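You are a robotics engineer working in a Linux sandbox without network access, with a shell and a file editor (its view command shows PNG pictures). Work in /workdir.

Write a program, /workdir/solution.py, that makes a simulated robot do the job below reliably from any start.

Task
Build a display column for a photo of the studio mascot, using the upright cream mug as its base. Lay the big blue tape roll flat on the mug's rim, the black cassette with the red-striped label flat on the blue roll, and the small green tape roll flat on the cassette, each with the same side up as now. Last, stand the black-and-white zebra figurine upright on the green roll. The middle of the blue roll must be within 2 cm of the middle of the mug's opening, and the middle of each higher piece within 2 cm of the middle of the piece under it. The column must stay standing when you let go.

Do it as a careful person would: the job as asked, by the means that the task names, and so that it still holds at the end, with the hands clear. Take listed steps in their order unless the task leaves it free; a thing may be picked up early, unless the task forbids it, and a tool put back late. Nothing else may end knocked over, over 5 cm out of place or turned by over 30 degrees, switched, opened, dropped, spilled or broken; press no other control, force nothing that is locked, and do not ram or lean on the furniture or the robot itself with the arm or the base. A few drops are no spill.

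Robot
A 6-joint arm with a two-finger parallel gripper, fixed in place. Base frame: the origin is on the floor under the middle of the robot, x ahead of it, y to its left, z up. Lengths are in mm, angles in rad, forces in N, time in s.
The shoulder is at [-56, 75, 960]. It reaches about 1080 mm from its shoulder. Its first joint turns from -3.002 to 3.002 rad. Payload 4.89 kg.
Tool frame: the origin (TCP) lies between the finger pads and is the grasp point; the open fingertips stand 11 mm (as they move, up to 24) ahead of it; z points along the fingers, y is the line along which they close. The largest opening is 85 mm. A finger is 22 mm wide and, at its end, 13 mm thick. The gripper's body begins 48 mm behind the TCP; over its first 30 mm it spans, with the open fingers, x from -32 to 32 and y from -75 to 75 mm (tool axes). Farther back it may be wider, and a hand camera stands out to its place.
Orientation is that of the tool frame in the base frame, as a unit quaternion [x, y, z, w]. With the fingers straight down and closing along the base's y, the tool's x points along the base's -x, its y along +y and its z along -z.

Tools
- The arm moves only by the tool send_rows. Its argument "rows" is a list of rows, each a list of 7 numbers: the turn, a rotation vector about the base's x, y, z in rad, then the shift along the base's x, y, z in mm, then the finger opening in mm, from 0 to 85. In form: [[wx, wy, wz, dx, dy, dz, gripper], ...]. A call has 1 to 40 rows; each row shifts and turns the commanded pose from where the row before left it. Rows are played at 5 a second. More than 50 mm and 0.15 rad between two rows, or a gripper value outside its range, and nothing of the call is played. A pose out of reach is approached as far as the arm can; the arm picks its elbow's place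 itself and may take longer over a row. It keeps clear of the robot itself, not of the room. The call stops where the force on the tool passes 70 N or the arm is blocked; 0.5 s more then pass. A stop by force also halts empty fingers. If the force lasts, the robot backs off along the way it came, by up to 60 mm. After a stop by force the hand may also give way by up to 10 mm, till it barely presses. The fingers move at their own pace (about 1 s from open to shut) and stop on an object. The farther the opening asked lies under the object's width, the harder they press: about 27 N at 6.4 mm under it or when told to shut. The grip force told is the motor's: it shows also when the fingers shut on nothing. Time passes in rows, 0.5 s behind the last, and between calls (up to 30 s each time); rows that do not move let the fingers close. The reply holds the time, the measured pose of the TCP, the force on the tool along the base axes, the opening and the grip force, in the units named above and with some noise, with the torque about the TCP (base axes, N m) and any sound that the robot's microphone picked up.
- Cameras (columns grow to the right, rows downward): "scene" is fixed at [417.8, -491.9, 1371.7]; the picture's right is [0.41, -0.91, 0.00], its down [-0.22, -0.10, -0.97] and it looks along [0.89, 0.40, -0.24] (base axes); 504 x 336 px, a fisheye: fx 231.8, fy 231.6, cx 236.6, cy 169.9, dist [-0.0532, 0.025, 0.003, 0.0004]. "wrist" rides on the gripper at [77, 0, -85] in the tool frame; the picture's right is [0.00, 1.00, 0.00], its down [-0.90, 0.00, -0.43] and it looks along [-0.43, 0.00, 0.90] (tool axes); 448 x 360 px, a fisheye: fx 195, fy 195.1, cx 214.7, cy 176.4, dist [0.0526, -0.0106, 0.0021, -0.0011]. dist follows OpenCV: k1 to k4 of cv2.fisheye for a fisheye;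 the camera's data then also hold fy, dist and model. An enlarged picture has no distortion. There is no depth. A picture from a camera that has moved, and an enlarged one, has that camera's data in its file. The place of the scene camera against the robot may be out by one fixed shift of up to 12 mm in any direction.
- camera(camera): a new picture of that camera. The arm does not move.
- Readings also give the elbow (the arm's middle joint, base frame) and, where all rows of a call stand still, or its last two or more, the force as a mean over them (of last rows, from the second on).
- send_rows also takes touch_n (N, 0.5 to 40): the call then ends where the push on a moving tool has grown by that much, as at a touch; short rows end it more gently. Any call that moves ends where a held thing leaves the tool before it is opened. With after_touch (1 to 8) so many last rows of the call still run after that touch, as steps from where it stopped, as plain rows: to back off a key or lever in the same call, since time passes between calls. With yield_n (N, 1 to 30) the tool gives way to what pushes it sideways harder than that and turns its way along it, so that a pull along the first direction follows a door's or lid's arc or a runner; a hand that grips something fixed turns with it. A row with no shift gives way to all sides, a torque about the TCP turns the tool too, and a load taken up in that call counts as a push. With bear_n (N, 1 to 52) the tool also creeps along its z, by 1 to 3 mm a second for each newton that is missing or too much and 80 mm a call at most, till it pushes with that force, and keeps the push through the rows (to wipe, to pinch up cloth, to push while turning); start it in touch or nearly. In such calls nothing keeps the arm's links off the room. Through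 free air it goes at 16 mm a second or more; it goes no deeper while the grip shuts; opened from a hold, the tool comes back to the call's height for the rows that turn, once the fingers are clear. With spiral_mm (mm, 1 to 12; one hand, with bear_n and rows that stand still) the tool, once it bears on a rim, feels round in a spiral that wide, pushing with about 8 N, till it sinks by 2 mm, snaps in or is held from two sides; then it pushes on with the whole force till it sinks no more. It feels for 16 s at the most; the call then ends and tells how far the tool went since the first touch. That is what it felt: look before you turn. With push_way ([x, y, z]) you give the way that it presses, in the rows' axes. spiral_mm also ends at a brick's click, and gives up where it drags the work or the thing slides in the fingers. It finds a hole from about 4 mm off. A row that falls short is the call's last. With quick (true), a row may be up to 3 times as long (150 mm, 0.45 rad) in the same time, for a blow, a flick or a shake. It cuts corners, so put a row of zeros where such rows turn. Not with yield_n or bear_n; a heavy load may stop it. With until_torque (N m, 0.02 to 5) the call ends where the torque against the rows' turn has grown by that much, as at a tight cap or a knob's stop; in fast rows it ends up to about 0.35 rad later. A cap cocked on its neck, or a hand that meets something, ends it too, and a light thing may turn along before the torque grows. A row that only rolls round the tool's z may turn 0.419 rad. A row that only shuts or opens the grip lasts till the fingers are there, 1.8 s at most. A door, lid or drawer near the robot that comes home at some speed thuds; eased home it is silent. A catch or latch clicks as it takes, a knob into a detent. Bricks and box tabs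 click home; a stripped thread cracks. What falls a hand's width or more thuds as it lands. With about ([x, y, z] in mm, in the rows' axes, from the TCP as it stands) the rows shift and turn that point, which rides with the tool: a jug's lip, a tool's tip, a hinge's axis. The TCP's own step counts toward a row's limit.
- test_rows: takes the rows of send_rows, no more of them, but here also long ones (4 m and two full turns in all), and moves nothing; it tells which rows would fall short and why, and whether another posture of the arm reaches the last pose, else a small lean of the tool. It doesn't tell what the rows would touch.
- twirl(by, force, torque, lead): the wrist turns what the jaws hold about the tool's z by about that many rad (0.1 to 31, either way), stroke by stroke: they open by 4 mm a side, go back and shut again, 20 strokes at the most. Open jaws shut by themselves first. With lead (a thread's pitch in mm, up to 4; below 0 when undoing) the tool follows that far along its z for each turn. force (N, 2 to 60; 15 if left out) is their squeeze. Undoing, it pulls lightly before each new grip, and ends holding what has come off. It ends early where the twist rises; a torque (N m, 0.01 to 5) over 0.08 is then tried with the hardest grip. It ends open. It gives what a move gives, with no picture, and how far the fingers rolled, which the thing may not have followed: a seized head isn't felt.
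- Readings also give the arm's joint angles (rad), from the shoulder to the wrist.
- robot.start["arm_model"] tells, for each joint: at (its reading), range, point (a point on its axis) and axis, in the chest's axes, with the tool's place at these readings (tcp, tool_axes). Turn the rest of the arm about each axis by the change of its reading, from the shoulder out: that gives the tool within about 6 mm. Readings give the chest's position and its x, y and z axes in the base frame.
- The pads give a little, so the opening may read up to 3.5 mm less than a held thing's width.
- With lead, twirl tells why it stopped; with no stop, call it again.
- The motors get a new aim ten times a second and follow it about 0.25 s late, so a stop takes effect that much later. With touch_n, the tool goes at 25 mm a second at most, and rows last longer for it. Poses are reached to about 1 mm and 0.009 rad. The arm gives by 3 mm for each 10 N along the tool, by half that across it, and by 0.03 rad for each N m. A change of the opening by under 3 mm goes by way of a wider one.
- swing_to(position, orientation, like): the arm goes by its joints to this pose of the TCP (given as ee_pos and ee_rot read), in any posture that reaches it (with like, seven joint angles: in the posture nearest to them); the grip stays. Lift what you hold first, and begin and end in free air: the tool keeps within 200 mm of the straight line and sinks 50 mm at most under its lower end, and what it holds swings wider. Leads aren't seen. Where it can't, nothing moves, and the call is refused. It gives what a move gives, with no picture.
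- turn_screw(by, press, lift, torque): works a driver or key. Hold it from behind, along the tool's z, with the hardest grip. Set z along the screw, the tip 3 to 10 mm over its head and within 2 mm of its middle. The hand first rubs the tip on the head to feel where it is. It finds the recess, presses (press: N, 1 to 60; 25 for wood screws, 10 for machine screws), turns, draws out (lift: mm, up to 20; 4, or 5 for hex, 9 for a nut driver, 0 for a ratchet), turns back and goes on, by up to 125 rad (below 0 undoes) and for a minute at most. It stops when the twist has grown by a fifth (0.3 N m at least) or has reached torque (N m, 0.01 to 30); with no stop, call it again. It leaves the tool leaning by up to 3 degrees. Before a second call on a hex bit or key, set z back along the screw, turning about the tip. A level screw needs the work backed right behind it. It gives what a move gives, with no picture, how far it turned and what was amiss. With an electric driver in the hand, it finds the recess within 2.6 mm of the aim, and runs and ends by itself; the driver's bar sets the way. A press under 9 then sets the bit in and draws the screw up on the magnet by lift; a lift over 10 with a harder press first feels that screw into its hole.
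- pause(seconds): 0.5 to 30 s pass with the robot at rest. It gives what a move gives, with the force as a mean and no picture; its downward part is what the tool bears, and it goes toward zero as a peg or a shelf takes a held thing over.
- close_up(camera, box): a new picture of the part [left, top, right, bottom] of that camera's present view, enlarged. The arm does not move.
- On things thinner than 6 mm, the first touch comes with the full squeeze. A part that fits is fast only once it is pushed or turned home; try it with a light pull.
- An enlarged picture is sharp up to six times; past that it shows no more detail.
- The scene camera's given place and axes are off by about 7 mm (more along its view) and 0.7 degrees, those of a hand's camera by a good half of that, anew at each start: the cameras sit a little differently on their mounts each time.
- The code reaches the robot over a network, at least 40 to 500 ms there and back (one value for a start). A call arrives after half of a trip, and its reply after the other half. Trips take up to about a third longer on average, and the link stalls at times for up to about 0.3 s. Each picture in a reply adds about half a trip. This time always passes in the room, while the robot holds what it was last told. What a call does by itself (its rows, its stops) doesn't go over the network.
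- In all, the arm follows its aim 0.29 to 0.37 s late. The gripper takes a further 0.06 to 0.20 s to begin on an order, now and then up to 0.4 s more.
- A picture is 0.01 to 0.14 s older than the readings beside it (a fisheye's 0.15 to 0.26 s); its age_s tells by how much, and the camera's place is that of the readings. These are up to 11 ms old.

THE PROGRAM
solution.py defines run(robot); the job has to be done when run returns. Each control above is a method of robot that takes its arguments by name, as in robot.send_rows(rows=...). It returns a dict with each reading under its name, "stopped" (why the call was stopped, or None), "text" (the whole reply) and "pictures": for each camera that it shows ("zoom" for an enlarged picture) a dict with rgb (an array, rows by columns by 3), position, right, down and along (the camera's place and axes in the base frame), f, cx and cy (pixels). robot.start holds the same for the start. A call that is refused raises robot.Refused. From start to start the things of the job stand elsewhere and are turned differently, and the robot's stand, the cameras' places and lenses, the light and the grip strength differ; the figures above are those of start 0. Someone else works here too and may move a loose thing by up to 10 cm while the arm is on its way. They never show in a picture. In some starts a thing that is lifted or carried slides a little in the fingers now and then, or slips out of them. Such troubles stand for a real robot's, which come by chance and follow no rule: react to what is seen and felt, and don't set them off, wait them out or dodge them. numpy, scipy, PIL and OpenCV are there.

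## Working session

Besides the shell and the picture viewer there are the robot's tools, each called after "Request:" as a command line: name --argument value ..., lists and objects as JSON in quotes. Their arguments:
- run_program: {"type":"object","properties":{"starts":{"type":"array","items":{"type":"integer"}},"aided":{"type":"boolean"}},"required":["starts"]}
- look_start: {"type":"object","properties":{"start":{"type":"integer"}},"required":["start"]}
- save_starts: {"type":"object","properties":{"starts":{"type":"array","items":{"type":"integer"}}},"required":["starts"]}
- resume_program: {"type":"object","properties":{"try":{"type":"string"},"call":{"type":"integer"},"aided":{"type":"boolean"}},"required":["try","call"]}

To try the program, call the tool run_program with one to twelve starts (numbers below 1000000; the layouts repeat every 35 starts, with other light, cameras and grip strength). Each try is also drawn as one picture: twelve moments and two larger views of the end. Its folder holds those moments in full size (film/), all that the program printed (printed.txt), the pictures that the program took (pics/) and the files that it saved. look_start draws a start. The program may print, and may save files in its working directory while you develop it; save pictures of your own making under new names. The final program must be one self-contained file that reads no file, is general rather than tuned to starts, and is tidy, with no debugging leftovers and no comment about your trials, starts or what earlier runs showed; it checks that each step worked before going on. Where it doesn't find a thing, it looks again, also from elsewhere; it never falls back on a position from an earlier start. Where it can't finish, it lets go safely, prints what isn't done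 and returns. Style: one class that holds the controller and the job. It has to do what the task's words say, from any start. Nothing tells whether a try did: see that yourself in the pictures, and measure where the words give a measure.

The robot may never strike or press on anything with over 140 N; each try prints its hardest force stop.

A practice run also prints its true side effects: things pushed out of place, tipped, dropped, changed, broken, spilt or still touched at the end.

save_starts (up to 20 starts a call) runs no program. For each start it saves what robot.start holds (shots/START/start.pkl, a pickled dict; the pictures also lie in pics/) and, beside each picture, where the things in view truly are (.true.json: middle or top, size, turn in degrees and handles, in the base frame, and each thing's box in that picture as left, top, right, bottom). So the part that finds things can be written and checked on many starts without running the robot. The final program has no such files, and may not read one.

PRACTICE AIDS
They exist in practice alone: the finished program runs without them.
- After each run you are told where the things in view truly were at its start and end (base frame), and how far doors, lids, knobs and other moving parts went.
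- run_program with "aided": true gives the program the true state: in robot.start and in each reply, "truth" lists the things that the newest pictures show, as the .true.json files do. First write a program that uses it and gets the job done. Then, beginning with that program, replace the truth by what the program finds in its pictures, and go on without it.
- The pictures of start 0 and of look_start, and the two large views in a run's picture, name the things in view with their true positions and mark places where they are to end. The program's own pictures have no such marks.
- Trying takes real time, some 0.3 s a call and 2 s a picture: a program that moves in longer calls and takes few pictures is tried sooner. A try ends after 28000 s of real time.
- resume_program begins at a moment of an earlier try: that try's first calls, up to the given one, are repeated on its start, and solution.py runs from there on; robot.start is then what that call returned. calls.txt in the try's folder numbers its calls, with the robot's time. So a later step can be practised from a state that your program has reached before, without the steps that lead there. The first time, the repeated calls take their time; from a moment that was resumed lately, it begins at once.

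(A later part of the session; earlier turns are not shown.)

```bash
cd /workdir; cat shots/2/pics/*.true.json; echo; sed -i "s/print('     ',n,t\['centre'\].*/print('     ',n,[t.get(k) for k in ('centre','size','yaw','tilt','foot_top_z','in')] if 'size' in t else t)/" tab.py; python3 tab.py > tab.txt; head -c 29000 tab.txt
```

```text
{"time_s": 0.0, "things": [{"name": "masking tape", "centre": [615.0, -63.0, 812.0], "size": [112.0, 112.0, 25.0], "yaw": 4.0, "tilt": 0, "foot_top_z": [800.0, 825.0], "box": [189, 303, 229, 336]}, {"name": "mug", "centre": [548.0, -355.0, 847.0], "size": [116.0, 78.0, 95.0], "yaw": 145.0, "tilt": 0, "foot_top_z": [800.0, 895.0], "handles": [[504.0, -324.0, 855.0]], "box": [224, 373, 289, 418]}, {"name": "cassette", "centre": [500.0, 0.0, 804.0], "size": [100.0, 64.0, 9.0], "yaw": -90.0, "tilt": 0, "foot_top_z": [800.0, 809.0], "box": [152, 304, 185, 338]}, {"name": "insulating tape", "centre": [803.0, -165.0, 809.0], "size": [62.0, 62.0, 19.0], "yaw": -169.0, "tilt": 0, "foot_top_z": [800.0, 819.0], "box": [269, 304, 291, 324]}, {"name": "interface link button", "centre": [675.0, -329.0, 836.0], "moves": "slides", "axis": [0.2, 0.0, -0.98], "now": -0.0, "shut_open": [0.0, 2.0], "box": [284, 360, 293, 368]}, {"name": "interface cut button", "centre": [705.0, -329.0, 842.0], "moves": "slides", "axis": [0.2, 0.0, -0.98], "now": -0.0, "shut_open": [0.0, 2.0], "box": [292, 353, 302, 360]}, {"name": "recorder record button", "centre": [672.0, 42.0, 875.0], "moves": "slides", "axis": [0.25, 0.05, -0.97], "now": -0.0, "shut_open": [0.0, 2.0]}, {"name": "pocket tuner", "centre": [811.0, -24.0, 1013.0], "size": [40.0, 36.0, 38.0], "yaw": -59.0, "tilt": 0, "foot_top_z": [994.0, 1032.0], "box": [249, 240, 265, 252]}, {"name": "interface mute button",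 "centre": [674.0, -365.0, 836.0], "moves": "slides", "axis": [0.2, 0.0, -0.98], "now": -0.0, "shut_open": [0.0, 2.0], "box": [293, 369, 303, 377]}, {"name": "piano c 2 key", "centre": [492.0, -248.0, 730.0], "moves": "turns", "axis": [0.0, -1.0, 0.0], "pivot": [633.0, -249.0, 738.0], "now": -0.0, "shut_open": [0.0, 3.0], "box": [188, 395, 198, 404]}, {"name": "recorder play button", "centre": [668.0, 60.0, 875.0], "moves": "slides", "axis": [0.25, 0.05, -0.97], "now": -0.0, "shut_open": [0.0, 2.0]}, {"name": "interface 48v button", "centre": [736.0, -330.0, 848.0], "moves": "slides", "axis": [0.2, 0.0, -0.98], "now": -0.0, "shut_open": [0.0, 2.0], "box": [302, 345, 310, 353]}, {"name": "piano d 2 key", "centre": [493.0, -272.0, 731.0], "moves": "turns", "axis": [0.0, -1.0, 0.0], "pivot": [633.0, -272.0, 738.0], "now": -0.0, "shut_open": [0.0, 3.0], "box": [192, 402, 202, 411]}, {"name": "interface phase button", "centre": [705.0, -365.0, 842.0], "moves": "slides", "axis": [0.2, 0.0, -0.98], "now": -0.0, "shut_open": [0.0, 2.0], "box": [302, 361, 312, 369]}, {"name": "wooden wedge", "centre": [851.0, -131.0, 1006.0], "size": [12.0, 62.0, 25.0], "yaw": -130.0, "tilt": 0, "foot_top_z": [994.0, 1019.0], "box": [279, 250, 302, 261]}, {"name": "piano e 2 key", "centre": [492.0, -297.0, 730.0], "moves": "turns", "axis": [0.0, -1.0, 0.0], "pivot": [633.0, -296.0, 738.0], "now": -0.0, "shut_open": [0.0, 3.0], "box": [197, 408, 207, 418]}]}{"time_s": 0.0, "things": [{"name": "masking tape", "centre": [615.0, -63.0, 812.0], "size": [112.0, 112.0, 25.0], "yaw": 4.0, "tilt": 0, "foot_top_z": [800.0, 825.0], "box": [243, 158, 296, 210]}, {"name": "mug", "centre": [548.0, -355.0, 847.0], "size": [116.0, 78.0, 95.0], "yaw": 145.0, "tilt": 0, "foot_top_z": [800.0, 895.0], "handles": [[504.0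, -324.0, 855.0]], "box": [94, 136, 148, 199]}, {"name": "cassette", "centre": [500.0, 0.0, 804.0], "size": [100.0, 64.0, 9.0], "yaw": -90.0, "tilt": 0, "foot_top_z": [800.0, 809.0], "box": [278, 115, 329, 150]}, {"name": "insulating tape", "centre": [803.0, -165.0, 809.0], "size": [62.0, 62.0, 19.0], "yaw": -169.0, "tilt": 0, "foot_top_z": [800.0, 819.0], "box": [210, 236, 234, 257]}, {"name": "interface link button", "centre": [675.0, -329.0, 836.0], "moves": "slides", "axis": [0.2, 0.0, -0.98], "now": -0.0, "shut_open": [0.0, 2.0]}, {"name": "interface cut button", "centre": [705.0, -329.0, 842.0], "moves": "slides", "axis": [0.2, 0.0, -0.98], "now": -0.0, "shut_open": [0.0, 2.0]}, {"name": "recorder record button", "centre": [672.0, 42.0, 875.0], "moves": "slides", "axis": [0.25, 0.05, -0.97], "now": -0.0, "shut_open": [0.0, 2.0], "box": [315, 217, 322, 225]}, {"name": "pocket tuner", "centre": [811.0, -24.0, 1013.0], "size": [40.0, 36.0, 38.0], "yaw": -59.0, "tilt": 0, "foot_top_z": [994.0, 1032.0], "box": [299, 312, 305, 321]}, {"name": "interface mute button", "centre": [674.0, -365.0, 836.0], "moves": "slides", "axis": [0.2, 0.0, -0.98], "now": -0.0, "shut_open": [0.0, 2.0]}, {"name": "piano c 2 key", "centre": [492.0, -248.0, 730.0], "moves": "turns", "axis": [0.0, -1.0, 0.0], "pivot": [633.0, -249.0, 738.0], "now": -0.0, "shut_open": [0.0, 3.0], "box": [180, 97, 191, 104]}, {"name": "recorder play button", "centre": [668.0, 60.0, 875.0], "moves": "slides", "axis": [0.25, 0.05, -0.97], "now": -0.0, "shut_open": [0.0, 2.0], "box": [323, 214, 330, 222]}, {"name": "interface 48v button", "centre": [736.0, -330.0, 848.0], "moves": "slides", "axis": [0.2, 0.0, -0.98], "now": -0.0, "shut_open": [0.0, 2.0]}, {"name": "piano d 2 key", "centre": [493.0, -272.0, 731.0], "moves":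 "turns", "axis": [0.0, -1.0, 0.0], "pivot": [633.0, -272.0, 738.0], "now": -0.0, "shut_open": [0.0, 3.0], "box": [170, 98, 181, 105]}, {"name": "interface phase button", "centre": [705.0, -365.0, 842.0], "moves": "slides", "axis": [0.2, 0.0, -0.98], "now": -0.0, "shut_open": [0.0, 2.0]}, {"name": "wooden wedge", "centre": [851.0, -131.0, 1006.0], "size": [12.0, 62.0, 25.0], "yaw": -130.0, "tilt": 0, "foot_top_z": [994.0, 1019.0]}, {"name": "piano e 2 key", "centre": [492.0, -297.0, 730.0], "moves": "turns", "axis": [0.0, -1.0, 0.0], "pivot": [633.0, -296.0, 738.0], "now": -0.0, "shut_open": [0.0, 3.0], "box": [160, 98, 171, 105]}]}
0 ee [213.9, 483.7, 1072.4] [0.0, 1.0, 0.0, 0.0] chest [0.1, -0.1, 960.0] sh [-55.8, 75.0, 0.0] J [0.997, 0.009, 0.0, 1.742, 1.752, 1.571, 0.997]
   cam [ 417.8 -491.9 1371.7] [ 0.8858  0.3992 -0.2366] 231.8 fisheye (336, 504, 3) | wrist 195.0 fisheye (360, 448, 3) [-77.1   0.   85.4] [ 4.302e-01 -2.000e-04 -9.028e-01]
      cassette [[544.0, 517.0, 804.0], [100.0, 64.0, 9.0], -90.0, 0, [800.0, 809.0], 'sw']
      insulating tape [[820.0, 365.0, 809.0], [62.0, 62.0, 19.0], 70.0, 0, [800.0, 819.0], 's']
      masking tape [[512.0, 324.0, 812.0], [112.0, 112.0, 25.0], 163.0, 0, [800.0, 825.0], 'sw']
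      mug [[552.0, 143.0, 847.0], [116.0, 78.0, 95.0], 124.0, 0, [800.0, 895.0], 'sw']
      zebra figurine [[783.0, -415.0, 1056.0], [71.0, 46.0, 87.0], -112.0, 0, [1013.0, 1100.0], 's']
1 ee [165.4, -407.4, 1094.8] [0.0, 1.0, -0.001, 0.0] chest [0.0, 0.1, 960.0] sh [197.7, -9.8, 0.0] J [-1.642, -0.216, 0.0, 1.887, 1.67, 1.571, -1.642]
   cam [ 227.6 -486.7 1363.4] [ 0.381   0.6619 -0.6456] 231.8 fisheye (336, 504, 3) | wrist 195.0 fisheye (360, 448, 3) [-76.9  -0.1  85.3] [ 0.4295 -0.0023 -0.9031]
      cassette [[451.0, -137.0, 804.0], [100.0, 64.0, 9.0], -90.0, 0, [800.0, 809.0], 'sw']
      insulating tape [[742.0, -245.0, 809.0], [62.0, 62.0, 19.0], 17.0, 0, [800.0, 819.0], 'sw']
      masking tape [[502.0, -306.0, 812.0], [112.0, 112.0, 25.0], -83.0, 0, [800.0, 825.0], 'sw']
      mug [[459.0, -498.0, 847.0], [116.0, 78.0, 95.0], 73.0, 0, [800.0, 895.0], 'sw']
2 ee [499.3, -184.7, 1085.1] [0.0, 1.0, 0.0, 0.0] chest [0.1, -0.1, 960.1] sh [147.0, 107.1, 0.0] J [-0.682, -0.072, 0.0, 1.787, 1.716, 1.571, -0.682]
   cam [ 411.3 -483.8 1372.1] [ 0.5585  0.8009 -0.2159] 231.8 fisheye (336, 504, 3) | wrist 195.0 fisheye (360, 448, 3) [-75.5   0.   82.7] [ 4.302e-01  6.000e-04 -9.027e-01]
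      cassette [[500.0, 0.0, 804.0], [100.0, 64.0, 9.0], -90.0, 0, [800.0, 809.0], 'sw']
      insulating tape [[803.0, -165.0, 809.0], [62.0, 62.0, 19.0], -169.0, 0, [800.0, 819.0], 'sw']
      interface 48v button {'name': 'interface 48v button', 'centre': [736.0, -330.0, 848.0], 'moves': 'slides', 'axis': [0.2, 0.0, -0.98], 'now': -0.0, 'shut_open': [0.0, 2.0], 'box': [302, 345, 310, 353], 'in': 's'}
      interface cut button {'name': 'interface cut button', 'centre': [705.0, -329.0, 842.0], 'moves': 'slides', 'axis': [0.2, 0.0, -0.98], 'now': -0.0, 'shut_open': [0.0, 2.0], 'box': [292, 353, 302, 360], 'in': 's'}
      interface link button {'name': 'interface link button', 'centre': [675.0, -329.0, 836.0], 'moves': 'slides', 'axis': [0.2, 0.0, -0.98], 'now': -0.0, 'shut_open': [0.0, 2.0], 'box': [284, 360, 293, 368], 'in': 's'}
      interface mute button {'name': 'interface mute button', 'centre': [674.0, -365.0, 836.0], 'moves': 'slides', 'axis': [0.2, 0.0, -0.98], 'now': -0.0, 'shut_open': [0.0, 2.0], 'box': [293, 369, 303, 377], 'in': 's'}
      interface phase button {'name': 'interface phase button', 'centre': [705.0, -365.0, 842.0], 'moves': 'slides', 'axis': [0.2, 0.0, -0.98], 'now': -0.0, 'shut_open': [0.0, 2.0], 'box': [302, 361, 312, 369], 'in': 's'}
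      masking tape [[615.0, -63.0, 812.0], [112.0, 112.0, 25.0], 4.0, 0, [800.0, 825.0], 'sw']
      mug [[548.0, -355.0, 847.0], [116.0, 78.0, 95.0], 145.0, 0, [800.0, 895.0], 'sw']
      piano c 2 key {'name': 'piano c 2 key', 'centre': [492.0, -248.0, 730.0], 'moves': 'turns', 'axis': [0.0, -1.0, 0.0], 'pivot': [633.0, -249.0, 738.0], 'now': -0.0, 'shut_open': [0.0, 3.0], 'box': [188, 395, 198, 404], 'in': 'sw'}
      piano d 2 key {'name': 'piano d 2 key', 'centre': [493.0, -272.0, 731.0], 'moves': 'turns', 'axis': [0.0, -1.0, 0.0], 'pivot': [633.0, -272.0, 738.0], 'now': -0.0, 'shut_open': [0.0, 3.0], 'box': [192, 402, 202, 411], 'in': 'sw'}
      piano e 2 key {'name': 'piano e 2 key', 'centre': [492.0, -297.0, 730.0], 'moves': 'turns', 'axis': [0.0, -1.0, 0.0], 'pivot': [633.0, -296.0, 738.0], 'now': -0.0, 'shut_open': [0.0, 3.0], 'box': [197, 408, 207, 418], 'in': 'sw'}
      pocket tuner [[811.0, -24.0, 1013.0], [40.0, 36.0, 38.0], -59.0, 0, [994.0, 1032.0], 'sw']
      recorder play button {'name': 'recorder play button', 'centre': [668.0, 60.0, 875.0], 'moves': 'slides', 'axis': [0.25, 0.05, -0.97], 'now': -0.0, 'shut_open': [0.0, 2.0], 'in': 'w'}
      recorder record button {'name': 'recorder record button', 'centre': [672.0, 42.0, 875.0], 'moves': 'slides', 'axis': [0.25, 0.05, -0.97], 'now': -0.0, 'shut_open': [0.0, 2.0], 'in': 'w'}
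      wooden wedge [[851.0, -131.0, 1006.0], [12.0, 62.0, 25.0], -130.0, 0, [994.0, 1019.0], 's']
3 ee [446.7, 159.8, 1278.9] [0.0, 1.0, 0.0, 0.0] chest [-0.1, -0.0, 959.9] sh [51.0, 137.7, 0.0] J [0.065, -0.164, 0.0, 1.365, 1.201, 1.571, 0.065]
   cam [  65.7 -637.5 1534.8] [ 0.7804  0.6198 -0.0826] 231.8 fisheye (336, 504, 3) | wrist 195.0 fisheye (360, 448, 3) [-77.1  -0.1  85.1] [ 0.4306  0.0013 -0.9026]
      cassette [[875.0, 78.0, 804.0], [100.0, 64.0, 9.0], -135.0, 0, [800.0, 809.0], 'sw']
      insulating tape [[865.0, -118.0, 809.0], [62.0, 62.0, 19.0], 97.0, 0, [800.0, 819.0], 's']
      masking tape [[764.0, 1.0, 812.0], [112.0, 112.0, 25.0], 41.0, 0, [800.0, 825.0], 'sw']
      mug [[614.0, -99.0, 847.0], [116.0, 78.0, 95.0], -96.0, 0, [800.0, 895.0], 'sw']
      zebra figurine [[402.0, -706.0, 1056.0], [71.0, 46.0, 87.0], -157.0, 0, [1013.0, 1100.0], 's']
4 ee [340.8, -329.7, 1299.1] [0.0, 1.0, 0.0, 0.0] chest [-0.1, -0.1, 960.1] sh [187.6, 52.6, 0.0] J [-1.18, -0.11, 0.0, 1.264, 1.154, 1.571, -1.18]
   cam [ 392.6 -487.3 1522.7] [-0.3685  0.6304 -0.6832] 231.8 fisheye (336, 504, 3) | wrist 195.0 fisheye (360, 448, 3) [-76.8   0.2  85.5] [ 4.303e-01 -5.000e-04 -9.028e-01]
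      cassette [[629.0, -120.0, 804.0], [100.0, 64.0, 9.0], -135.0, 0, [800.0, 809.0], 'sw']
      insulating tape [[738.0, -279.0, 809.0], [62.0, 62.0, 19.0], 48.0, 0, [800.0, 819.0], 'sw']
      masking tape [[479.0, -256.0, 812.0], [112.0, 112.0, 25.0], -163.0, 0, [800.0, 825.0], 'sw']
      mug [[319.0, -322.0, 847.0], [116.0, 78.0, 95.0], 54.0, 0, [800.0, 895.0], 'sw']
      wooden shim [[481.0, -573.0, 973.0], [130.0, 18.0, 3.0], -149.0, 0, [972.0, 975.0], 'sw']
5 ee [346.2, -300.2, 1212.1] [0.0, 1.0, 0.0, 0.0] chest [-0.1, -0.1, 960.0] sh [185.3, 57.8, 0.0] J [-1.138, -0.218, 0.0, 1.585, 1.368, 1.571, -1.138]
   cam [ 239.7  495.8 1375.4] [ 0.9765 -0.2083 -0.0555] 231.8 fisheye (336, 504, 3) | wrist 195.0 fisheye (360, 448, 3) [-76.8   0.1  85.1] [ 0.4308  0.0011 -0.9024]
      alt key {'name': 'alt key', 'centre': [396.0, -361.0, 807.0], 'moves': 'slides', 'axis': [0.06, -0.07, -1.0], 'now': -0.0, 'shut_open': [0.0, 2.0], 'in': 'w'}
      cassette [[867.0, 120.0, 804.0], [100.0, 64.0, 9.0], -135.0, 0, [800.0, 809.0], 's']
      comma key {'name': 'comma key', 'centre': [420.0, -363.0, 809.0], 'moves': 'slides', 'axis': [0.06, -0.07, -1.0], 'now': -0.0, 'shut_open': [0.0, 2.0], 'box': [455, 320, 465, 332], 'in': 's'}
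      controller phones knob {'name': 'controller phones knob', 'centre': [552.0, -437.0, 875.0], 'handles': [[552.0, -437.0, 876.0]], 'moves': 'turns', 'axis': [0.44, -0.45, -0.78], 'pivot': [555.0, -440.0, 870.0], 'now': 0.0, 'shut_open': [0.0, 270.0], 'box': [444, 288, 451, 296], 'in': 'sw'}
      controller volume knob {'name': 'controller volume knob', 'centre': [514.0, -472.0, 877.0], 'handles': [[513.0, -471.0, 879.0]], 'moves': 'turns', 'axis': [0.44, -0.45, -0.78], 'pivot': [518.0, -477.0, 870.0], 'now': 100.0, 'shut_open': [0.0, 270.0], 'box': [450, 283, 466, 302], 'in': 'sw'}
      ctrl key {'name': 'ctrl key', 'centre': [357.0, -398.0, 807.0], 'moves': 'slides', 'axis': [0.06, -0.07, -1.0], 'now': -0.0, 'shut_open': [0.0, 2.0], 'in': 'w'}
      insulating tape [[929.0, -78.0, 809.0], [62.0, 62.0, 19.0], 136.0, 0, [800.0, 819.0], 'sw']
      k key {'name': 'k key', 'centre': [439.0, -370.0, 810.0], 'moves': 'slides', 'axis': [0.06, -0.07, -1.0], 'now': -0.0, 'shut_open': [0.0, 2.0], 'box': [453, 317, 462, 328], 'in': 's'}
      l key {'name': 'l key', 'centre': [426.0, -382.0, 810.0], 'moves': 'slides', 'axis': [0.06, -0.07, -1.0], 'now': -0.0, 'shut_open': [0.0, 2.0], 'box': [456, 317, 466, 329], 'in': 's'}
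      m key {'name': 'm key', 'centre': [433.0, -350.0, 809.0], 'moves': 'slides', 'axis': [0.06, -0.07, -1.0], 'now': -0.0, 'shut_open': [0.0, 2.0], 'box': [451, 320, 461, 332], 'in': 's'}
      masking tape [[742.0, -21.0, 812.0], [112.0, 112.0, 25.0], -135.0, 0, [800.0, 825.0], 'sw']
      menu key {'name': 'menu key', 'centre': [379.0, -377.0, 807.0], 'moves': 'slides', 'axis': [0.06, -0.07, -1.0], 'now': -0.0, 'shut_open': [0.0, 2.0], 'in': 'w'}
      mug [[833.0, -139.0, 847.0], [116.0, 78.0, 95.0], 135.0, 0, [800.0, 895.0], 'sw']
      n key {'name': 'n key', 'centre': [447.0, -337.0, 809.0], 'moves': 'slides', 'axis': [0.06, -0.07, -1.0], 'now': -0.0, 'shut_open': [0.0, 2.0], 'box': [447, 320, 457, 331], 'in': 's'}
      space bar {'name': 'space bar', 'centre': [446.0, -313.0, 807.0], 'moves': 'slides', 'axis': [0.06, -0.07, -1.0], 'now': -0.0, 'shut_open': [0.0, 2.0], 'box': [425, 308, 470, 351], 'in': 'sw'}
      zebra figurine [[402.0, -706.0, 1056.0], [71.0, 46.0, 87.0], -157.0, 0, [1013.0, 1100.0], 'w']
6 ee [148.8, -577.0, 1097.5] [0.0, 1.0, 0.0, 0.0] chest [0.1, 0.1, 960.0] sh [197.6, -10.9, 0.0] J [-1.649, 0.185, 0.0, 1.484, 1.669, 1.571, -1.649]
< truncated lines 66-92 >
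....0, 2.0], 'in': 'w'}
      masking tape [[788.0, -50.0, 812.0], [112.0, 112.0, 25.0], -143.0, 0, [800.0, 825.0], 'sw']
      mug [[654.0, -126.0, 847.0], [116.0, 78.0, 95.0], 173.0, 0, [800.0, 895.0], 'sw']
      shift key {'name': 'shift key', 'centre': [572.0, -288.0, 809.0], 'moves': 'slides', 'axis': [0.06, -0.07, -1.0], 'now': -0.0, 'shut_open': [0.0, 2.0], 'box': [311, 135, 321, 144], 'in': 'sw'}
      space bar {'name': 'space bar', 'centre': [482.0, -348.0, 807.0], 'moves': 'slides', 'axis': [0.06, -0.07, -1.0], 'now': -0.0, 'shut_open': [0.0, 2.0], 'box': [272, 139, 303, 156], 'in': 'sw'}
      tab key {'name': 'tab key', 'centre': [602.0, -309.0, 812.0], 'moves': 'slides', 'axis': [0.06, -0.07, -1.0], 'now': -0.0, 'shut_open': [0.0, 2.0], 'in': 'w'}
      wooden shim [[799.0, -396.0, 973.0], [130.0, 18.0, 3.0], -149.0, 0, [972.0, 975.0], 'sw']
      zebra figurine [[437.0, -741.0, 1056.0], [71.0, 46.0, 87.0], -157.0, 0, [1013.0, 1100.0], 'sw']
8 ee [43.8, -465.6, 1103.8] [0.0, 1.0, 0.0, 0.0] chest [-0.0, 0.2, 960.0] sh [190.7, -44.3, 0.0] J [-1.897, -0.105, 0.0, 1.77, 1.665, 1.571, -1.897]
   cam [ 397.3 -493.9 1517.5] [-0.1354  0.3035 -0.9432] 231.8 fisheye (336, 504, 3) | wrist 195.0 fisheye (360, 448, 3) [-76.9   0.1  85.3] [ 4.292e-01 -1.000e-04 -9.033e-01]
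      cassette [[602.0, -520.0, 804.0], [100.0, 64.0, 9.0], -135.0, 0, [800.0, 809.0], 'sw']
      masking tape [[552.0, -382.0, 812.0], [112.0, 112.0, 25.0], 62.0, 0, [800.0, 825.0], 'sw']
      mug [[427.0, -501.0, 847.0], [116.0, 78.0, 95.0], 137.0, 0, [800.0, 895.0], 'sw']
      space bar {'name': 'space bar', 'centre': [234.0, -737.0, 807.0], 'moves': 'slides', 'axis': [0.06, -0.07, -1.0], 'now': -0.0, 'shut_open': [0.0, 2.0], 'box': [138, 282, 173, 301], 'in': 'sw'}
      zebra figurine [[190.0, -1130.0, 1056.0], [71.0, 46.0, 87.0], -157.0, 0, [1013.0, 1100.0], 's']
9 ee [210.5, 448.1, 1238.6] [0.0, 1.0, 0.0, 0.0] chest [0.1, 0.0, 960.1] sh [-53.0, 79.2, 0.0] J [0.96, -0.063, 0.0, 1.384, 1.321, 1.571, 0.96]
   cam [ 412.1  640.9 1523.1] [ 0.6003 -0.4496 -0.6615] 231.8 fisheye (336, 504, 3) | wrist 195.0 fisheye (360, 448, 3) [-76.7   0.1  85.4] [ 4.306e-01 -1.000e-04 -9.026e-01]
      cassette [[595.0, 534.0, 804.0], [100.0, 64.0, 9.0], -90.0, 0, [800.0, 809.0], 'sw']
      insulating tape [[882.0, 467.0, 809.0], [62.0, 62.0, 19.0], 106.0, 0, [800.0, 819.0], 'sw']
      masking tape [[640.0, 410.0, 812.0], [112.0, 112.0, 25.0], -90.0, 0, [800.0, 825.0], 'sw']
      mug [[642.0, 245.0, 847.0], [116.0, 78.0, 95.0], -9.0, 0, [800.0, 895.0], 'sw']
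      zebra figurine [[883.0, -315.0, 1056.0], [71.0, 46.0, 87.0], -112.0, 0, [1013.0, 1100.0], 'sw']
10 ee [218.3, -321.0, 1310.0] [0.0, 1.0, -0.001, 0.0] chest [-0.1, -0.0, 960.0] sh [197.6, 10.2, 0.0] J [-1.496, -0.276, 0.0, 1.361, 1.087, 1.571, -1.496]
   cam [  63.3 -647.6 1361.6] [ 0.6623  0.1179 -0.7399] 231.8 fisheye (336, 504, 3) | wrist 195.0 fisheye (360, 448, 3) [-76.9   0.   85. ] [ 0.4306 -0.0018 -0.9026]
      cassette [[798.0, 100.0, 804.0], [100.0, 64.0, 9.0], -135.0, 0, [800.0, 809.0], 's']
      insulating tape [[916.0, -112.0, 809.0], [62.0, 62.0, 19.0], -42.0, 0, [800.0, 819.0], 'sw']
      masking tape [[730.0, -35.0, 812.0], [112.0, 112.0, 25.0], 134.0, 0, [800.0, 825.0], 'sw']
      mug [[621.0, -127.0, 847.0], [116.0, 78.0, 95.0], 130.0, 0, [800.0, 895.0], 'sw']
      zebra figurine [[402.0, -706.0, 1056.0], [71.0, 46.0, 87.0], -157.0, 0, [1013.0, 1100.0], 'sw']
11 ee [505.4, 67.0, 1213.5] [0.0, 1.0, 0.0, 0.0] chest [0.1, -0.1, 960.1] sh [81.0, 136.4, 0.0] J [-0.154, -0.129, 0.0, 1.51, 1.381, 1.571, -0.154]
   cam [ 393.8 -491.7 1519.1] [-0.3033  0.4113 -0.8596] 231.8 fisheye (336, 504, 3) | wrist 195.0 fisheye (360, 448, 3) [-77.1   0.   85.3] [ 4.291e-01  3.000e-04 -9.033e-01]
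      cassette [[813.0, 140.0, 804.0], [100.0, 64.0, 9.0], -135.0, 0, [800.0, 809.0], 'sw']
      insulating tape [[909.0, -27.0, 809.0], [62.0, 62.0, 19.0], 43.0, 0, [800.0, 819.0], 'sw']
      masking tape [[696.0, 33.0, 812.0], [112.0, 112.0, 25.0], 115.0, 0, [800.0, 825.0], 'sw']
      mug [[587.0, -82.0, 847.0], [116.0, 78.0, 95.0], 153.0, 0, [800.0, 895.0], 'sw']
      zebra figurine [[367.0, -671.0, 1056.0], [71.0, 46.0, 87.0], -157.0, 0, [1013.0, 1100.0], 's']
12 ee [428.0, -178.1, 1088.7] [0.0, 1.0, -0.001, 0.0] chest [-0.1, 0.0, 960.1] sh [157.4, 97.7, 0.0] J [-0.784, -0.246, 0.0, 1.923, 1.677, 1.573, -0.784]
   cam [ 232.6  488.  1366.3] [ 0.6251 -0.5914 -0.5094] 231.8 fisheye (336, 504, 3) | wrist 195.0 fisheye (360, 448, 3) [-77.   -0.1  85.1] [ 0.4315 -0.0016 -0.9021]
      cassette [[665.0, -563.0, 804.0], [100.0, 64.0, 9.0], 180.0, 0, [800.0, 809.0], 'sw']
      insulating tape [[557.0, -851.0, 809.0], [62.0, 62.0, 19.0], -21.0, 0, [800.0, 819.0], 'sw']
      masking tape [[553.0, -699.0, 812.0], [112.0, 112.0, 25.0], 125.0, 0, [800.0, 825.0], 'sw']
      mug [[361.0, -597.0, 847.0], [116.0, 78.0, 95.0], 124.0, 0, [800.0, 895.0], 'sw']
13 ee [437.0, -389.3, 1086.0] [0.0, 1.0, 0.0, 0.0] chest [-0.2, -0.1, 959.9] sh [179.8, 68.6, 0.0] J [-1.051, 0.087, 0.0, 1.625, 1.712, 1.571, -1.051]
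   cam [  52.5 -640.8 1358.8] [ 0.1254  0.4564 -0.8809] 231.8 fisheye (336, 504, 3) | wrist 195.0 fisheye (360, 448, 3) [-76.7   0.1  85.3] [ 0.429  -0.001  -0.9033]
      caps key {'name': 'caps key', 'centre': [526.0, -645.0, 810.0], 'moves': 'slides', 'axis': [0.09, 0.0, -1.0], 'now': -0.0, 'shut_open': [0.0, 2.0], 'box': [386, 219, 394, 230], 'in': 'sw'}
      cassette [[457.0, -222.0, 804.0], [100.0, 64.0, 9.0], -90.0, 0, [800.0, 809.0], 'sw']
      ctrl key {'name': 'ctrl key', 'centre': [490.0, -639.0, 807.0], 'moves': 'slides', 'axis': [0.09, 0.0, -1.0], 'now': -0.0, 'shut_open': [0.0, 2.0], 'box': [377, 223, 384, 231], 'in': 'sw'}
      insulating tape [[752.0, -133.0, 809.0], [62.0, 62.0, 19.0], -177.0, 0, [800.0, 819.0], 's']
      interface level dial {'name': 'interface level dial', 'centre': [638.0, -581.0, 846.0], 'handles': [[637.0, -581.0, 847.0]], 'moves': 'turns', 'axis': [0.2, 0.0, -0.98], 'pivot': [639.0, -581.0, 838.0], 'now': 130.0, 'shut_open': [0.0, 270.0], 'box': [404, 184, 416, 198], 'in': 's'}
      masking tape [[604.0, -216.0, 812.0], [112.0, 112.0, 25.0], -1.0, 0, [800.0, 825.0], 'sw']
      mug [[483.0, -504.0, 847.0], [116.0, 78.0, 95.0], -86.0, 0, [800.0, 895.0], 'sw']
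      piano a 2 key {'name': 'piano a 2 key', 'centre': [442.0, -517.0, 730.0], 'moves': 'turns', 'axis': [0.0, -1.0, 0.0], 'pivot': [583.0, -516.0, 738.0], 'now': -0.0, 'shut_open': [0.0, 3.0], 'box': [327, 201, 341, 212], 'in': 'sw'}
      piano b 2 key {'name': 'piano b 2 key', 'centre': [441.0, -540.0, 730.0], 'moves': 'turns', 'axis': [0.0, -1.0, 0.0], 'pivot': [583.0, -540.0, 738.0], 'now': -0.0, 'shut_open': [0.0, 3.0], 'box': [330, 208, 343, 218], 'in': 'sw'}
      piano c 2 key {'name': 'piano c 2 key', 'centre': [442.0, -398.0, 730.0], 'moves': 'turns', 'axis': [0.0, -1.0, 0.0], 'pivot': [583.0, -399.0, 738.0], 'now': -0.0, 'shut_open': [0.0, 3.0], 'box': [314, 169, 326, 179], 'in': 'sw'}
      piano d 2 key {'name': 'piano d 2 key', 'centre': [443.0, -422.0, 731.0], 'moves': 'turns', 'axis': [0.0, -1.0, 0.0], 'pivot': [583.0, -422.0, 738.0], 'now': -0.0, 'shut_open': [0.0, 3.0], 'box': [317, 175, 330, 185], 'in': 'sw'}
      piano e 2 key {'name': 'piano e 2 key', 'centre': [442.0, -446.0, 730.0], 'moves': 'turns', 'axis': [0.0, -1.0, 0.0], 'pivot': [583.0, -446.0, 738.0], 'now': -0.0, 'shut_open': [0.0, 3.0], 'box': [319, 181, 333, 192], 'in': 'sw'}
      piano f 2 key {'name': 'piano f 2 key', 'centre': [441.0, -469.0, 730.0], 'moves': 'turns', 'axis': [0.0, -1.0, 0.0], 'pivot': [583.0, -469.0, 738.0], 'now': -0.0, 'shut_open': [0.0, 3.0], 'box': [322, 188, 335, 198], 'in': 'sw'}
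      piano g 2 key {'name': 'piano g 2 key', 'centre': [442.0, -492.0, 730.0], 'moves': 'turns', 'axis': [0.0, -1.0, 0.0], 'pivot': [583.0, -493.0, 738.0], 'now': -0.0, 'shut_open': [0.0, 3.0], 'box': [324, 194, 338, 205], 'in': 'sw'}
      shift key {'name': 'shift key', 'centre': [508.0, -649.0, 809.0], 'moves': 'slides', 'axis': [0.09, 0.0, -1.0], 'now': -0.0, 'shut_open': [0.0, 2.0], 'box': [380, 220, 392, 236], 'in': 'sw'}
      wooden shim [[745.0, -565.0, 973.0], [130.0, 18.0, 3.0], -104.0, 0, [972.0, 975.0], 'sw']
14 ee [382.5, -64.8, 1299.3] [0.0, 1.0, 0.0, 0.0] chest [0.1, -0.1, 960.1] sh [140.0, 112.5, 0.0] J [-0.618, -0.351, 0.0, 1.438, 1.087, 1.571, -0.618]
   cam [ 396.2 -631.6 1529.1] [-0.1916  0.91   -0.3677] 231.8 fisheye (336, 504, 3) | wrist 195.0 fisheye (360, 448, 3) [-76.6   0.2  85.6] [ 4.313e-01  6.000e-04 -9.023e-01]
      cassette [[824.0, 121.0, 804.0], [100.0, 64.0, 9.0], -135.0, 0, [800.0, 809.0], 'sw']
      insulating tape [[907.0, -4.0, 809.0], [62.0, 62.0, 19.0], 102.0, 0, [800.0, 819.0], 'sw']
      masking tape [[730.0, 16.0, 812.0], [112.0, 112.0, 25.0], 145.0, 0, [800.0, 825.0], 'sw']
      mug [[628.0, -115.0, 847.0], [116.0, 78.0, 95.0], 122.0, 0, [800.0, 895.0], 'sw']
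      zebra figurine [[402.0, -706.0, 1056.0], [71.0, 46.0, 87.0], -157.0, 0, [1013.0, 1100.0], 'w']
15 ee [441.2, -244.4, 1251.4] [0.0, 1.0, 0.0, 0.0] chest [-0.2, -0.2, 960.0] sh [165.5, 88.9, 0.0] J [-0.871, -0.103, 0.0, 1.388, 1.285, 1.571, -0.871]
   cam [ 227.   644.1 1518.6] [ 0.349  -0.2927 -0.8902] 231.8 fisheye (336, 504, 3) | wrist 195.0 fisheye (360, 448, 3) [-76.7   0.3  85.5] [ 4.305e-01 -4.000e-04 -9.026e-01]
      cassette [[585.0, 264.0, 804.0], [100.0, 64.0, 9.0], -90.0, 0, [800.0, 809.0], 'sw']
      computer [[890.0, -248.0, 1221.0], [651.0, 250.0, 498.0], -90.0, 0, [972.0, 1470.0], 'sw']
      controller volume knob {'name': 'controller volume knob', 'centre': [647.0, -321.0, 877.0], 'handles': [[646.0, -321.0, 879.0]], 'moves': 'turns', 'axis': [0.63, -0.01, -0.78], 'pivot': [653.0, -321.0, 870.0], 'now': 100.0, 'shut_open': [0.0, 270.0], 'box': [322, 60, 331, 70], 'in': 'sw'}
      insulating tape [[707.0, 228.0, 809.0], [62.0, 62.0, 19.0], -111.0, 0, [800.0, 819.0], 'sw']
      masking tape [[469.0, 152.0, 812.0], [112.0, 112.0, 25.0], 19.0, 0, [800.0, 825.0], 'sw']
      mug [[511.0, -20.0, 847.0], [116.0, 78.0, 95.0], 62.0, 0, [800.0, 895.0], 'sw']
      space bar {'name': 'space bar', 'centre': [487.0, -256.0, 807.0], 'moves': 'slides', 'axis': [0.09, 0.0, -1.0], 'now': -0.0, 'shut_open': [0.0, 2.0], 'box': [333, 90, 348, 104], 'in': 'sw'}
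      wooden shim [[745.0, -65.0, 973.0], [130.0, 18.0, 3.0], -104.0, 0, [972.0, 975.0], 'sw']
      zebra figurine [[734.0, -565.0, 1056.0], [71.0, 46.0, 87.0], -112.0, 0, [1013.0, 1100.0], 'sw']
16 ee [321.0, -217.9, 1302.7] [0.0, 1.0, 0.0, 0.0] chest [0.1, -0.1, 959.9] sh [183.0, 62.5, 0.0] J [-1.1, -0.321, 0.0, 1.41, 1.089, 1.571, -1.1]
   cam [ 394.5  637.  1522.1] [-0.2741 -0.6457 -0.7127] 231.8 fisheye (336, 504, 3) | wrist 195.0 fisheye (360, 448, 3) [-76.7   0.1  85.4] [ 4.298e-01 -7.000e-04 -9.030e-01]
      cassette [[754.0, 48.0, 804.0], [100.0, 64.0, 9.0], -135.0, 0, [800.0, 809.0], 'sw']
      insulating tape [[829.0, -150.0, 809.0], [62.0, 62.0, 19.0], -5.0, 0, [800.0, 819.0], 'sw']
      masking tape [[670.0, -54.0, 812.0], [112.0, 112.0, 25.0], 120.0, 0, [800.0, 825.0], 'sw']
      mug [[580.0, -208.0, 847.0], [116.0, 78.0, 95.0], 130.0, 0, [800.0, 895.0], 'sw']
      zebra figurine [[367.0, -742.0, 1056.0], [71.0, 46.0, 87.0], -157.0, 0, [1013.0, 1100.0], 'sw']
17 ee [88.1, -553.8, 1086.7] [0.0, 1.0, -0.001, 0.0] chest [-0.1, -0.2, 959.8] sh [195.4, -26.5, 0.0] J [-1.765, 0.117, 0.0, 1.592, 1.709, 1.571, -1.765]
   cam [  63.3 -657.5 1523.3] [ 0.6569 -0.3722 -0.6557] 231.8 fisheye (336, 504, 3) | wrist 195.0 fisheye (360, 448, 3) [-76.8   0.3  85.6] [ 0.4308 -0.0019 -0.9025]
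      caps key {'name': 'caps key', 'centre': [-95.0, -676.0, 810.0], 'moves': 'slides', 'axis': [0.0, -0.09, -1.0], 'now': -0.0, 'shut_open': [0.0, 2.0], 'box': [265, 399, 278, 410], 'in': 'sw'}
      cassette [[338.0, -581.0, 804.0], [100.0, 64.0, 9.0], 180.0, 0, [800.0, 809.0], 'sw']
      ctrl key {'name': 'ctrl key', 'centre': [-89.0, -640.0, 807.0], 'moves': 'slides', 'axis': [0.0, -0.09, -1.0], 'now': -0.0, 'shut_open': [0.0, 2.0], 'box': [254, 405, 263, 413], 'in': 'sw'}
      fn key {'name': 'fn key', 'centre': [-113.0, -639.0, 807.0], 'moves': 'slides', 'axis': [0.0, -0.09, -1.0], 'now': -0.0, 'shut_open': [0.0, 2.0], 'box': [257, 411, 267, 420], 'in': 'sw'}
      insulating tape [[253.0, -904.0, 809.0], [62.0, 62.0, 19.0], -17.0, 0, [800.0, 819.0], 'w']
      interface cut button {'name': 'interface cut button', 'centre': [71.0, -806.0, 842.0], 'moves': 'slides', 'axis': [0.0, -0.2, -0.98], 'now': -0.0, 'shut_open': [0.0, 2.0], 'box': [277, 336, 284, 342], 'in': 'sw'}
      interface level dial {'name': 'interface level dial', 'centre': [-31.0, -788.0, 846.0], 'handles': [[-31.0, -787.0, 847.0]], 'moves': 'turns', 'axis': [0.0, -0.2, -0.98], 'pivot': [-31.0, -789.0, 838.0], 'now': 130.0, 'shut_open': [0.0, 270.0], 'box': [286, 360, 304, 376], 'in': 'sw'}
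      interface link button {'name': 'interface link button', 'centre': [71.0, -775.0, 836.0], 'moves': 'slides', 'axis': [0.0, -0.2, -0.98], 'now': -0.0, 'shut_open': [0.0, 2.0], 'box': [268, 342, 274, 348], 'in': 'sw'}
      interface mute button {'name': 'interface mute button', 'centre': [36.0, -775.0, 836.0], 'moves': 'slides', 'axis': [0.0, -0.2, -0.98], 'now': -0.0, 'shut_open': [0.0, 2.0], 'box': [274, 351, 282, 357], 'in': 'sw'}
      interface phase button {'name': 'interface phase button', 'centre': [35.0, -805.0, 842.0], 'moves': 'slides', 'axis': [0.0, -0.2, -0.98], 'now': -0.0, 'shut_open': [0.0, 2.0], 'box': [284, 345, 291, 352], 'in': 'sw'}
      masking tape [[288.0, -709.0, 812.0], [112.0, 112.0, 25.0], 96.0, 0, [800.0, 825.0], 'sw']
      mug [[68.0, -649.0, 847.0], [116.0, 78.0, 95.0], 70.0, 0, [800.0, 895.0], 'sw']
      piano d 2 key {'name': 'piano d 2 key', 'centre': [128.0, -593.0, 731.0], 'moves': 'turns', 'axis': [-1.0, 0.0, 0.0], 'pivot': [128.0, -733.0, 738.0], 'now': -0.0, 'shut_open': [0.0, 3.0], 'in': 'w'}
      piano e 2 key {'name': 'piano e 2 key', 'centre': [104.0, -592.0, 730.0], 'moves': 'turns', 'axis': [-1.0, 0.0, 0.0], 'pivot': [104.0, -733.0, 738.0], 'now': -0.0, 'shut_open': [0.0, 3.0], 'in': 'w'}
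      shift key {'name': 'shift key', 'centre': [-99.0, -658.0, 809.0], 'moves': 'slides', 'axis': [0.0, -0.09, -1.0], 'now': -0.0, 'shut_open': [0.0, 2.0], 'box': [259, 402, 274, 416], 'in': 'sw'}
      tab key {'name': 'tab key', 'centre': [-93.0, -694.0, 812.0], 'moves': 'slides', 'axis': [0.0, -0.09, -1.0], 'now': -0.0, 'shut_open': [0.0, 2.0], 'box': [271, 396, 283, 406], 'in': 'sw'}
18 ee [312.4, -365.7, 1247.8] [0.0, 1.0, 0.0, 0.0] chest [0.1, 0.1, 960.1] sh [191.9, 40.4, 0.0] J [-1.274, -0.126, 0.0, 1.417, 1.292, 1.571, -1.274]
   cam [ 237.3 -640.3 1532.8] [ 0.8565  0.4815 -0.186 ] 231.8 fisheye (336, 504, 3) | wrist 195.0 fisheye (360, 448, 3) [-76.8   0.4  85.5] [ 4.304e-01  2.000e-04 -9.027e-01]
      c
```

```bash
cd /workdir; cat > tab2.py <<'E'
import pickle, json, numpy as np, cv2
names=['mug','masking tape','cassette','insulating tape','zebra figurine']
for s in range(35):
    d=pickle.load(open(f'shots/{s}/start.pkl','rb'))
    T={}
    for c in('scene','wrist'):
        for t in json.load(open(f'shots/{s}/pics/000_{c}.true.json'))['things']:
            T.setdefault(t['name'],t)
    print(s,'ee',np.round(d['ee_pos']).astype(int),' '.join((f"{n[:4]}({T[n]['centre'][0]:.0f},{T[n]['centre'][1]:.0f},{T[n]['foot_top_z'][0]:.0f},{T[n]['yaw']:.0f})" if n in T else n[:4]+'(-)') for n in names))
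E
python3 tab2.py
```

```text
0 ee [ 214  484 1072] mug(552,143,800,124) mask(512,324,800,163) cass(544,517,800,-90) insu(820,365,800,70) zebr(783,-415,1013,-112)
1 ee [ 165 -407 1095] mug(459,-498,800,73) mask(502,-306,800,-83) cass(451,-137,800,-90) insu(742,-245,800,17) zebr(-)
2 ee [ 499 -185 1085] mug(548,-355,800,145) mask(615,-63,800,4) cass(500,0,800,-90) insu(803,-165,800,-169) zebr(-)
3 ee [ 447  160 1279] mug(614,-99,800,-96) mask(764,1,800,41) cass(875,78,800,-135) insu(865,-118,800,97) zebr(402,-706,1013,-157)
4 ee [ 341 -330 1299] mug(319,-322,800,54) mask(479,-256,800,-163) cass(629,-120,800,-135) insu(738,-279,800,48) zebr(-)
5 ee [ 346 -300 1212] mug(833,-139,800,135) mask(742,-21,800,-135) cass(867,120,800,-135) insu(929,-78,800,136) zebr(402,-706,1013,-157)
6 ee [ 149 -577 1098] mug(153,-735,800,31) mask(343,-644,800,124) cass(419,-470,800,-135) insu(544,-655,800,136) zebr(-93,-1272,1013,-157)
7 ee [ 474 -299 1221] mug(654,-126,800,173) mask(788,-50,800,-143) cass(900,39,800,-135) insu(836,-172,800,-8) zebr(437,-741,1013,-157)
8 ee [  44 -466 1104] mug(427,-501,800,137) mask(552,-382,800,62) cass(602,-520,800,-135) insu(-) zebr(190,-1130,1013,-157)
9 ee [ 210  448 1239] mug(642,245,800,-9) mask(640,410,800,-90) cass(595,534,800,-90) insu(882,467,800,106) zebr(883,-315,1013,-112)
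10 ee [ 218 -321 1310] mug(621,-127,800,130) mask(730,-35,800,134) cass(798,100,800,-135) insu(916,-112,800,-42) zebr(402,-706,1013,-157)
11 ee [ 505   67 1214] mug(587,-82,800,153) mask(696,33,800,115) cass(813,140,800,-135) insu(909,-27,800,43) zebr(367,-671,1013,-157)
12 ee [ 428 -178 1089] mug(361,-597,800,124) mask(553,-699,800,125) cass(665,-563,800,180) insu(557,-851,800,-21) zebr(-)
13 ee [ 437 -389 1086] mug(483,-504,800,-86) mask(604,-216,800,-1) cass(457,-222,800,-90) insu(752,-133,800,-177) zebr(-)
14 ee [ 382  -65 1299] mug(628,-115,800,122) mask(730,16,800,145) cass(824,121,800,-135) insu(907,-4,800,102) zebr(402,-706,1013,-157)
15 ee [ 441 -244 1251] mug(511,-20,800,62) mask(469,152,800,19) cass(585,264,800,-90) insu(707,228,800,-111) zebr(734,-565,1013,-112)
16 ee [ 321 -218 1303] mug(580,-208,800,130) mask(670,-54,800,120) cass(754,48,800,-135) insu(829,-150,800,-5) zebr(367,-742,1013,-157)
17 ee [  88 -554 1087] mug(68,-649,800,70) mask(288,-709,800,96) cass(338,-581,800,180) insu(253,-904,800,-17) zebr(-)
18 ee [ 312 -366 1248] mug(669,-159,800,111) mask(778,-56,800,-135) cass(902,-1,800,-135) insu(889,-225,800,-148) zebr(437,-741,1013,-157)
19 ee [ 502 -294 1046] mug(624,-183,800,121) mask(689,-6,800,-16) cass(613,144,800,-90) insu(931,1,800,174) zebr(884,-715,1013,-112)
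20 ee [ 387   30 1310] mug(628,-136,800,45) mask(723,2,800,-155) cass(897,1,800,-135) insu(870,138,800,89) zebr(402,-706,1013,-157)
21 ee [ 604  -21 1135] mug(511,-299,800,179) mask(495,-155,800,80) cass(588,-7,800,-90) insu(793,-122,800,-42) zebr(734,-865,1013,-112)
22 ee [ 117 -420 1142] mug(101,-752,800,-175) mask(287,-496,800,44) cass(287,-703,800,-135) insu(423,-806,800,-16) zebr(-)
23 ee [ 581  184 1046] mug(689,277,800,97) mask(544,201,800,111) cass(520,458,800,-90) insu(811,435,800,22) zebr(783,-415,1013,-112)
24 ee [ 537   64 1211] mug(703,-125,800,153) mask(781,-17,800,-129) cass(936,112,800,-135) insu(898,-126,800,-93) zebr(473,-706,1013,-157)
25 ee [ 208 -600 1039] mug(9,-627,800,10) mask(192,-626,800,69) cass(389,-631,800,180) insu(320,-911,800,-172) zebr(-515,-884,1013,158)
26 ee [ 341 -329 1301] mug(531,-128,800,179) mask(663,-23,800,137) cass(816,11,800,-135) insu(746,-145,800,-28) zebr(331,-706,1013,-157)
27 ee [ 583  156 1145] mug(554,313,800,154) mask(459,427,800,50) cass(352,604,800,-45) insu(691,647,800,-20) zebr(1130,120,1013,-67)
28 ee [ 476  113 1215] mug(606,-86,800,-76) mask(720,24,800,115) cass(846,106,800,-135) insu(909,32,800,106) zebr(367,-671,1013,-157)
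29 ee [ 512  -37 1135] mug(371,-638,800,-111) mask(355,-457,800,78) cass(483,-412,800,-90) insu(636,-392,800,70) zebr(633,-1165,1013,-112)
30 ee [ 556  -69 1087] mug(655,121,800,-167) mask(614,281,800,49) cass(657,449,800,-90) insu(915,245,800,84) zebr(884,-415,1013,-112)
31 ee [ 380  -81 1291] mug(589,-219,800,-49) mask(651,-105,800,45) cass(745,64,800,-135) insu(911,-82,800,-15) zebr(367,-742,1013,-157)
32 ee [ 224  418 1215] mug(553,280,800,115) mask(516,459,800,-157) cass(538,618,800,-90) insu(740,530,800,131) zebr(784,-265,1013,-112)
33 ee [ 471    1 1237] mug(357,-324,800,53) mask(460,-233,800,-135) cass(593,-123,800,-135) insu(713,-283,800,54) zebr(119,-918,1013,-157)
34 ee [ 406  322 1215] mug(343,408,800,-82) mask(241,508,800,-136) cass(98,689,800,-45) insu(427,668,800,4) zebr(918,190,1013,-67)
```

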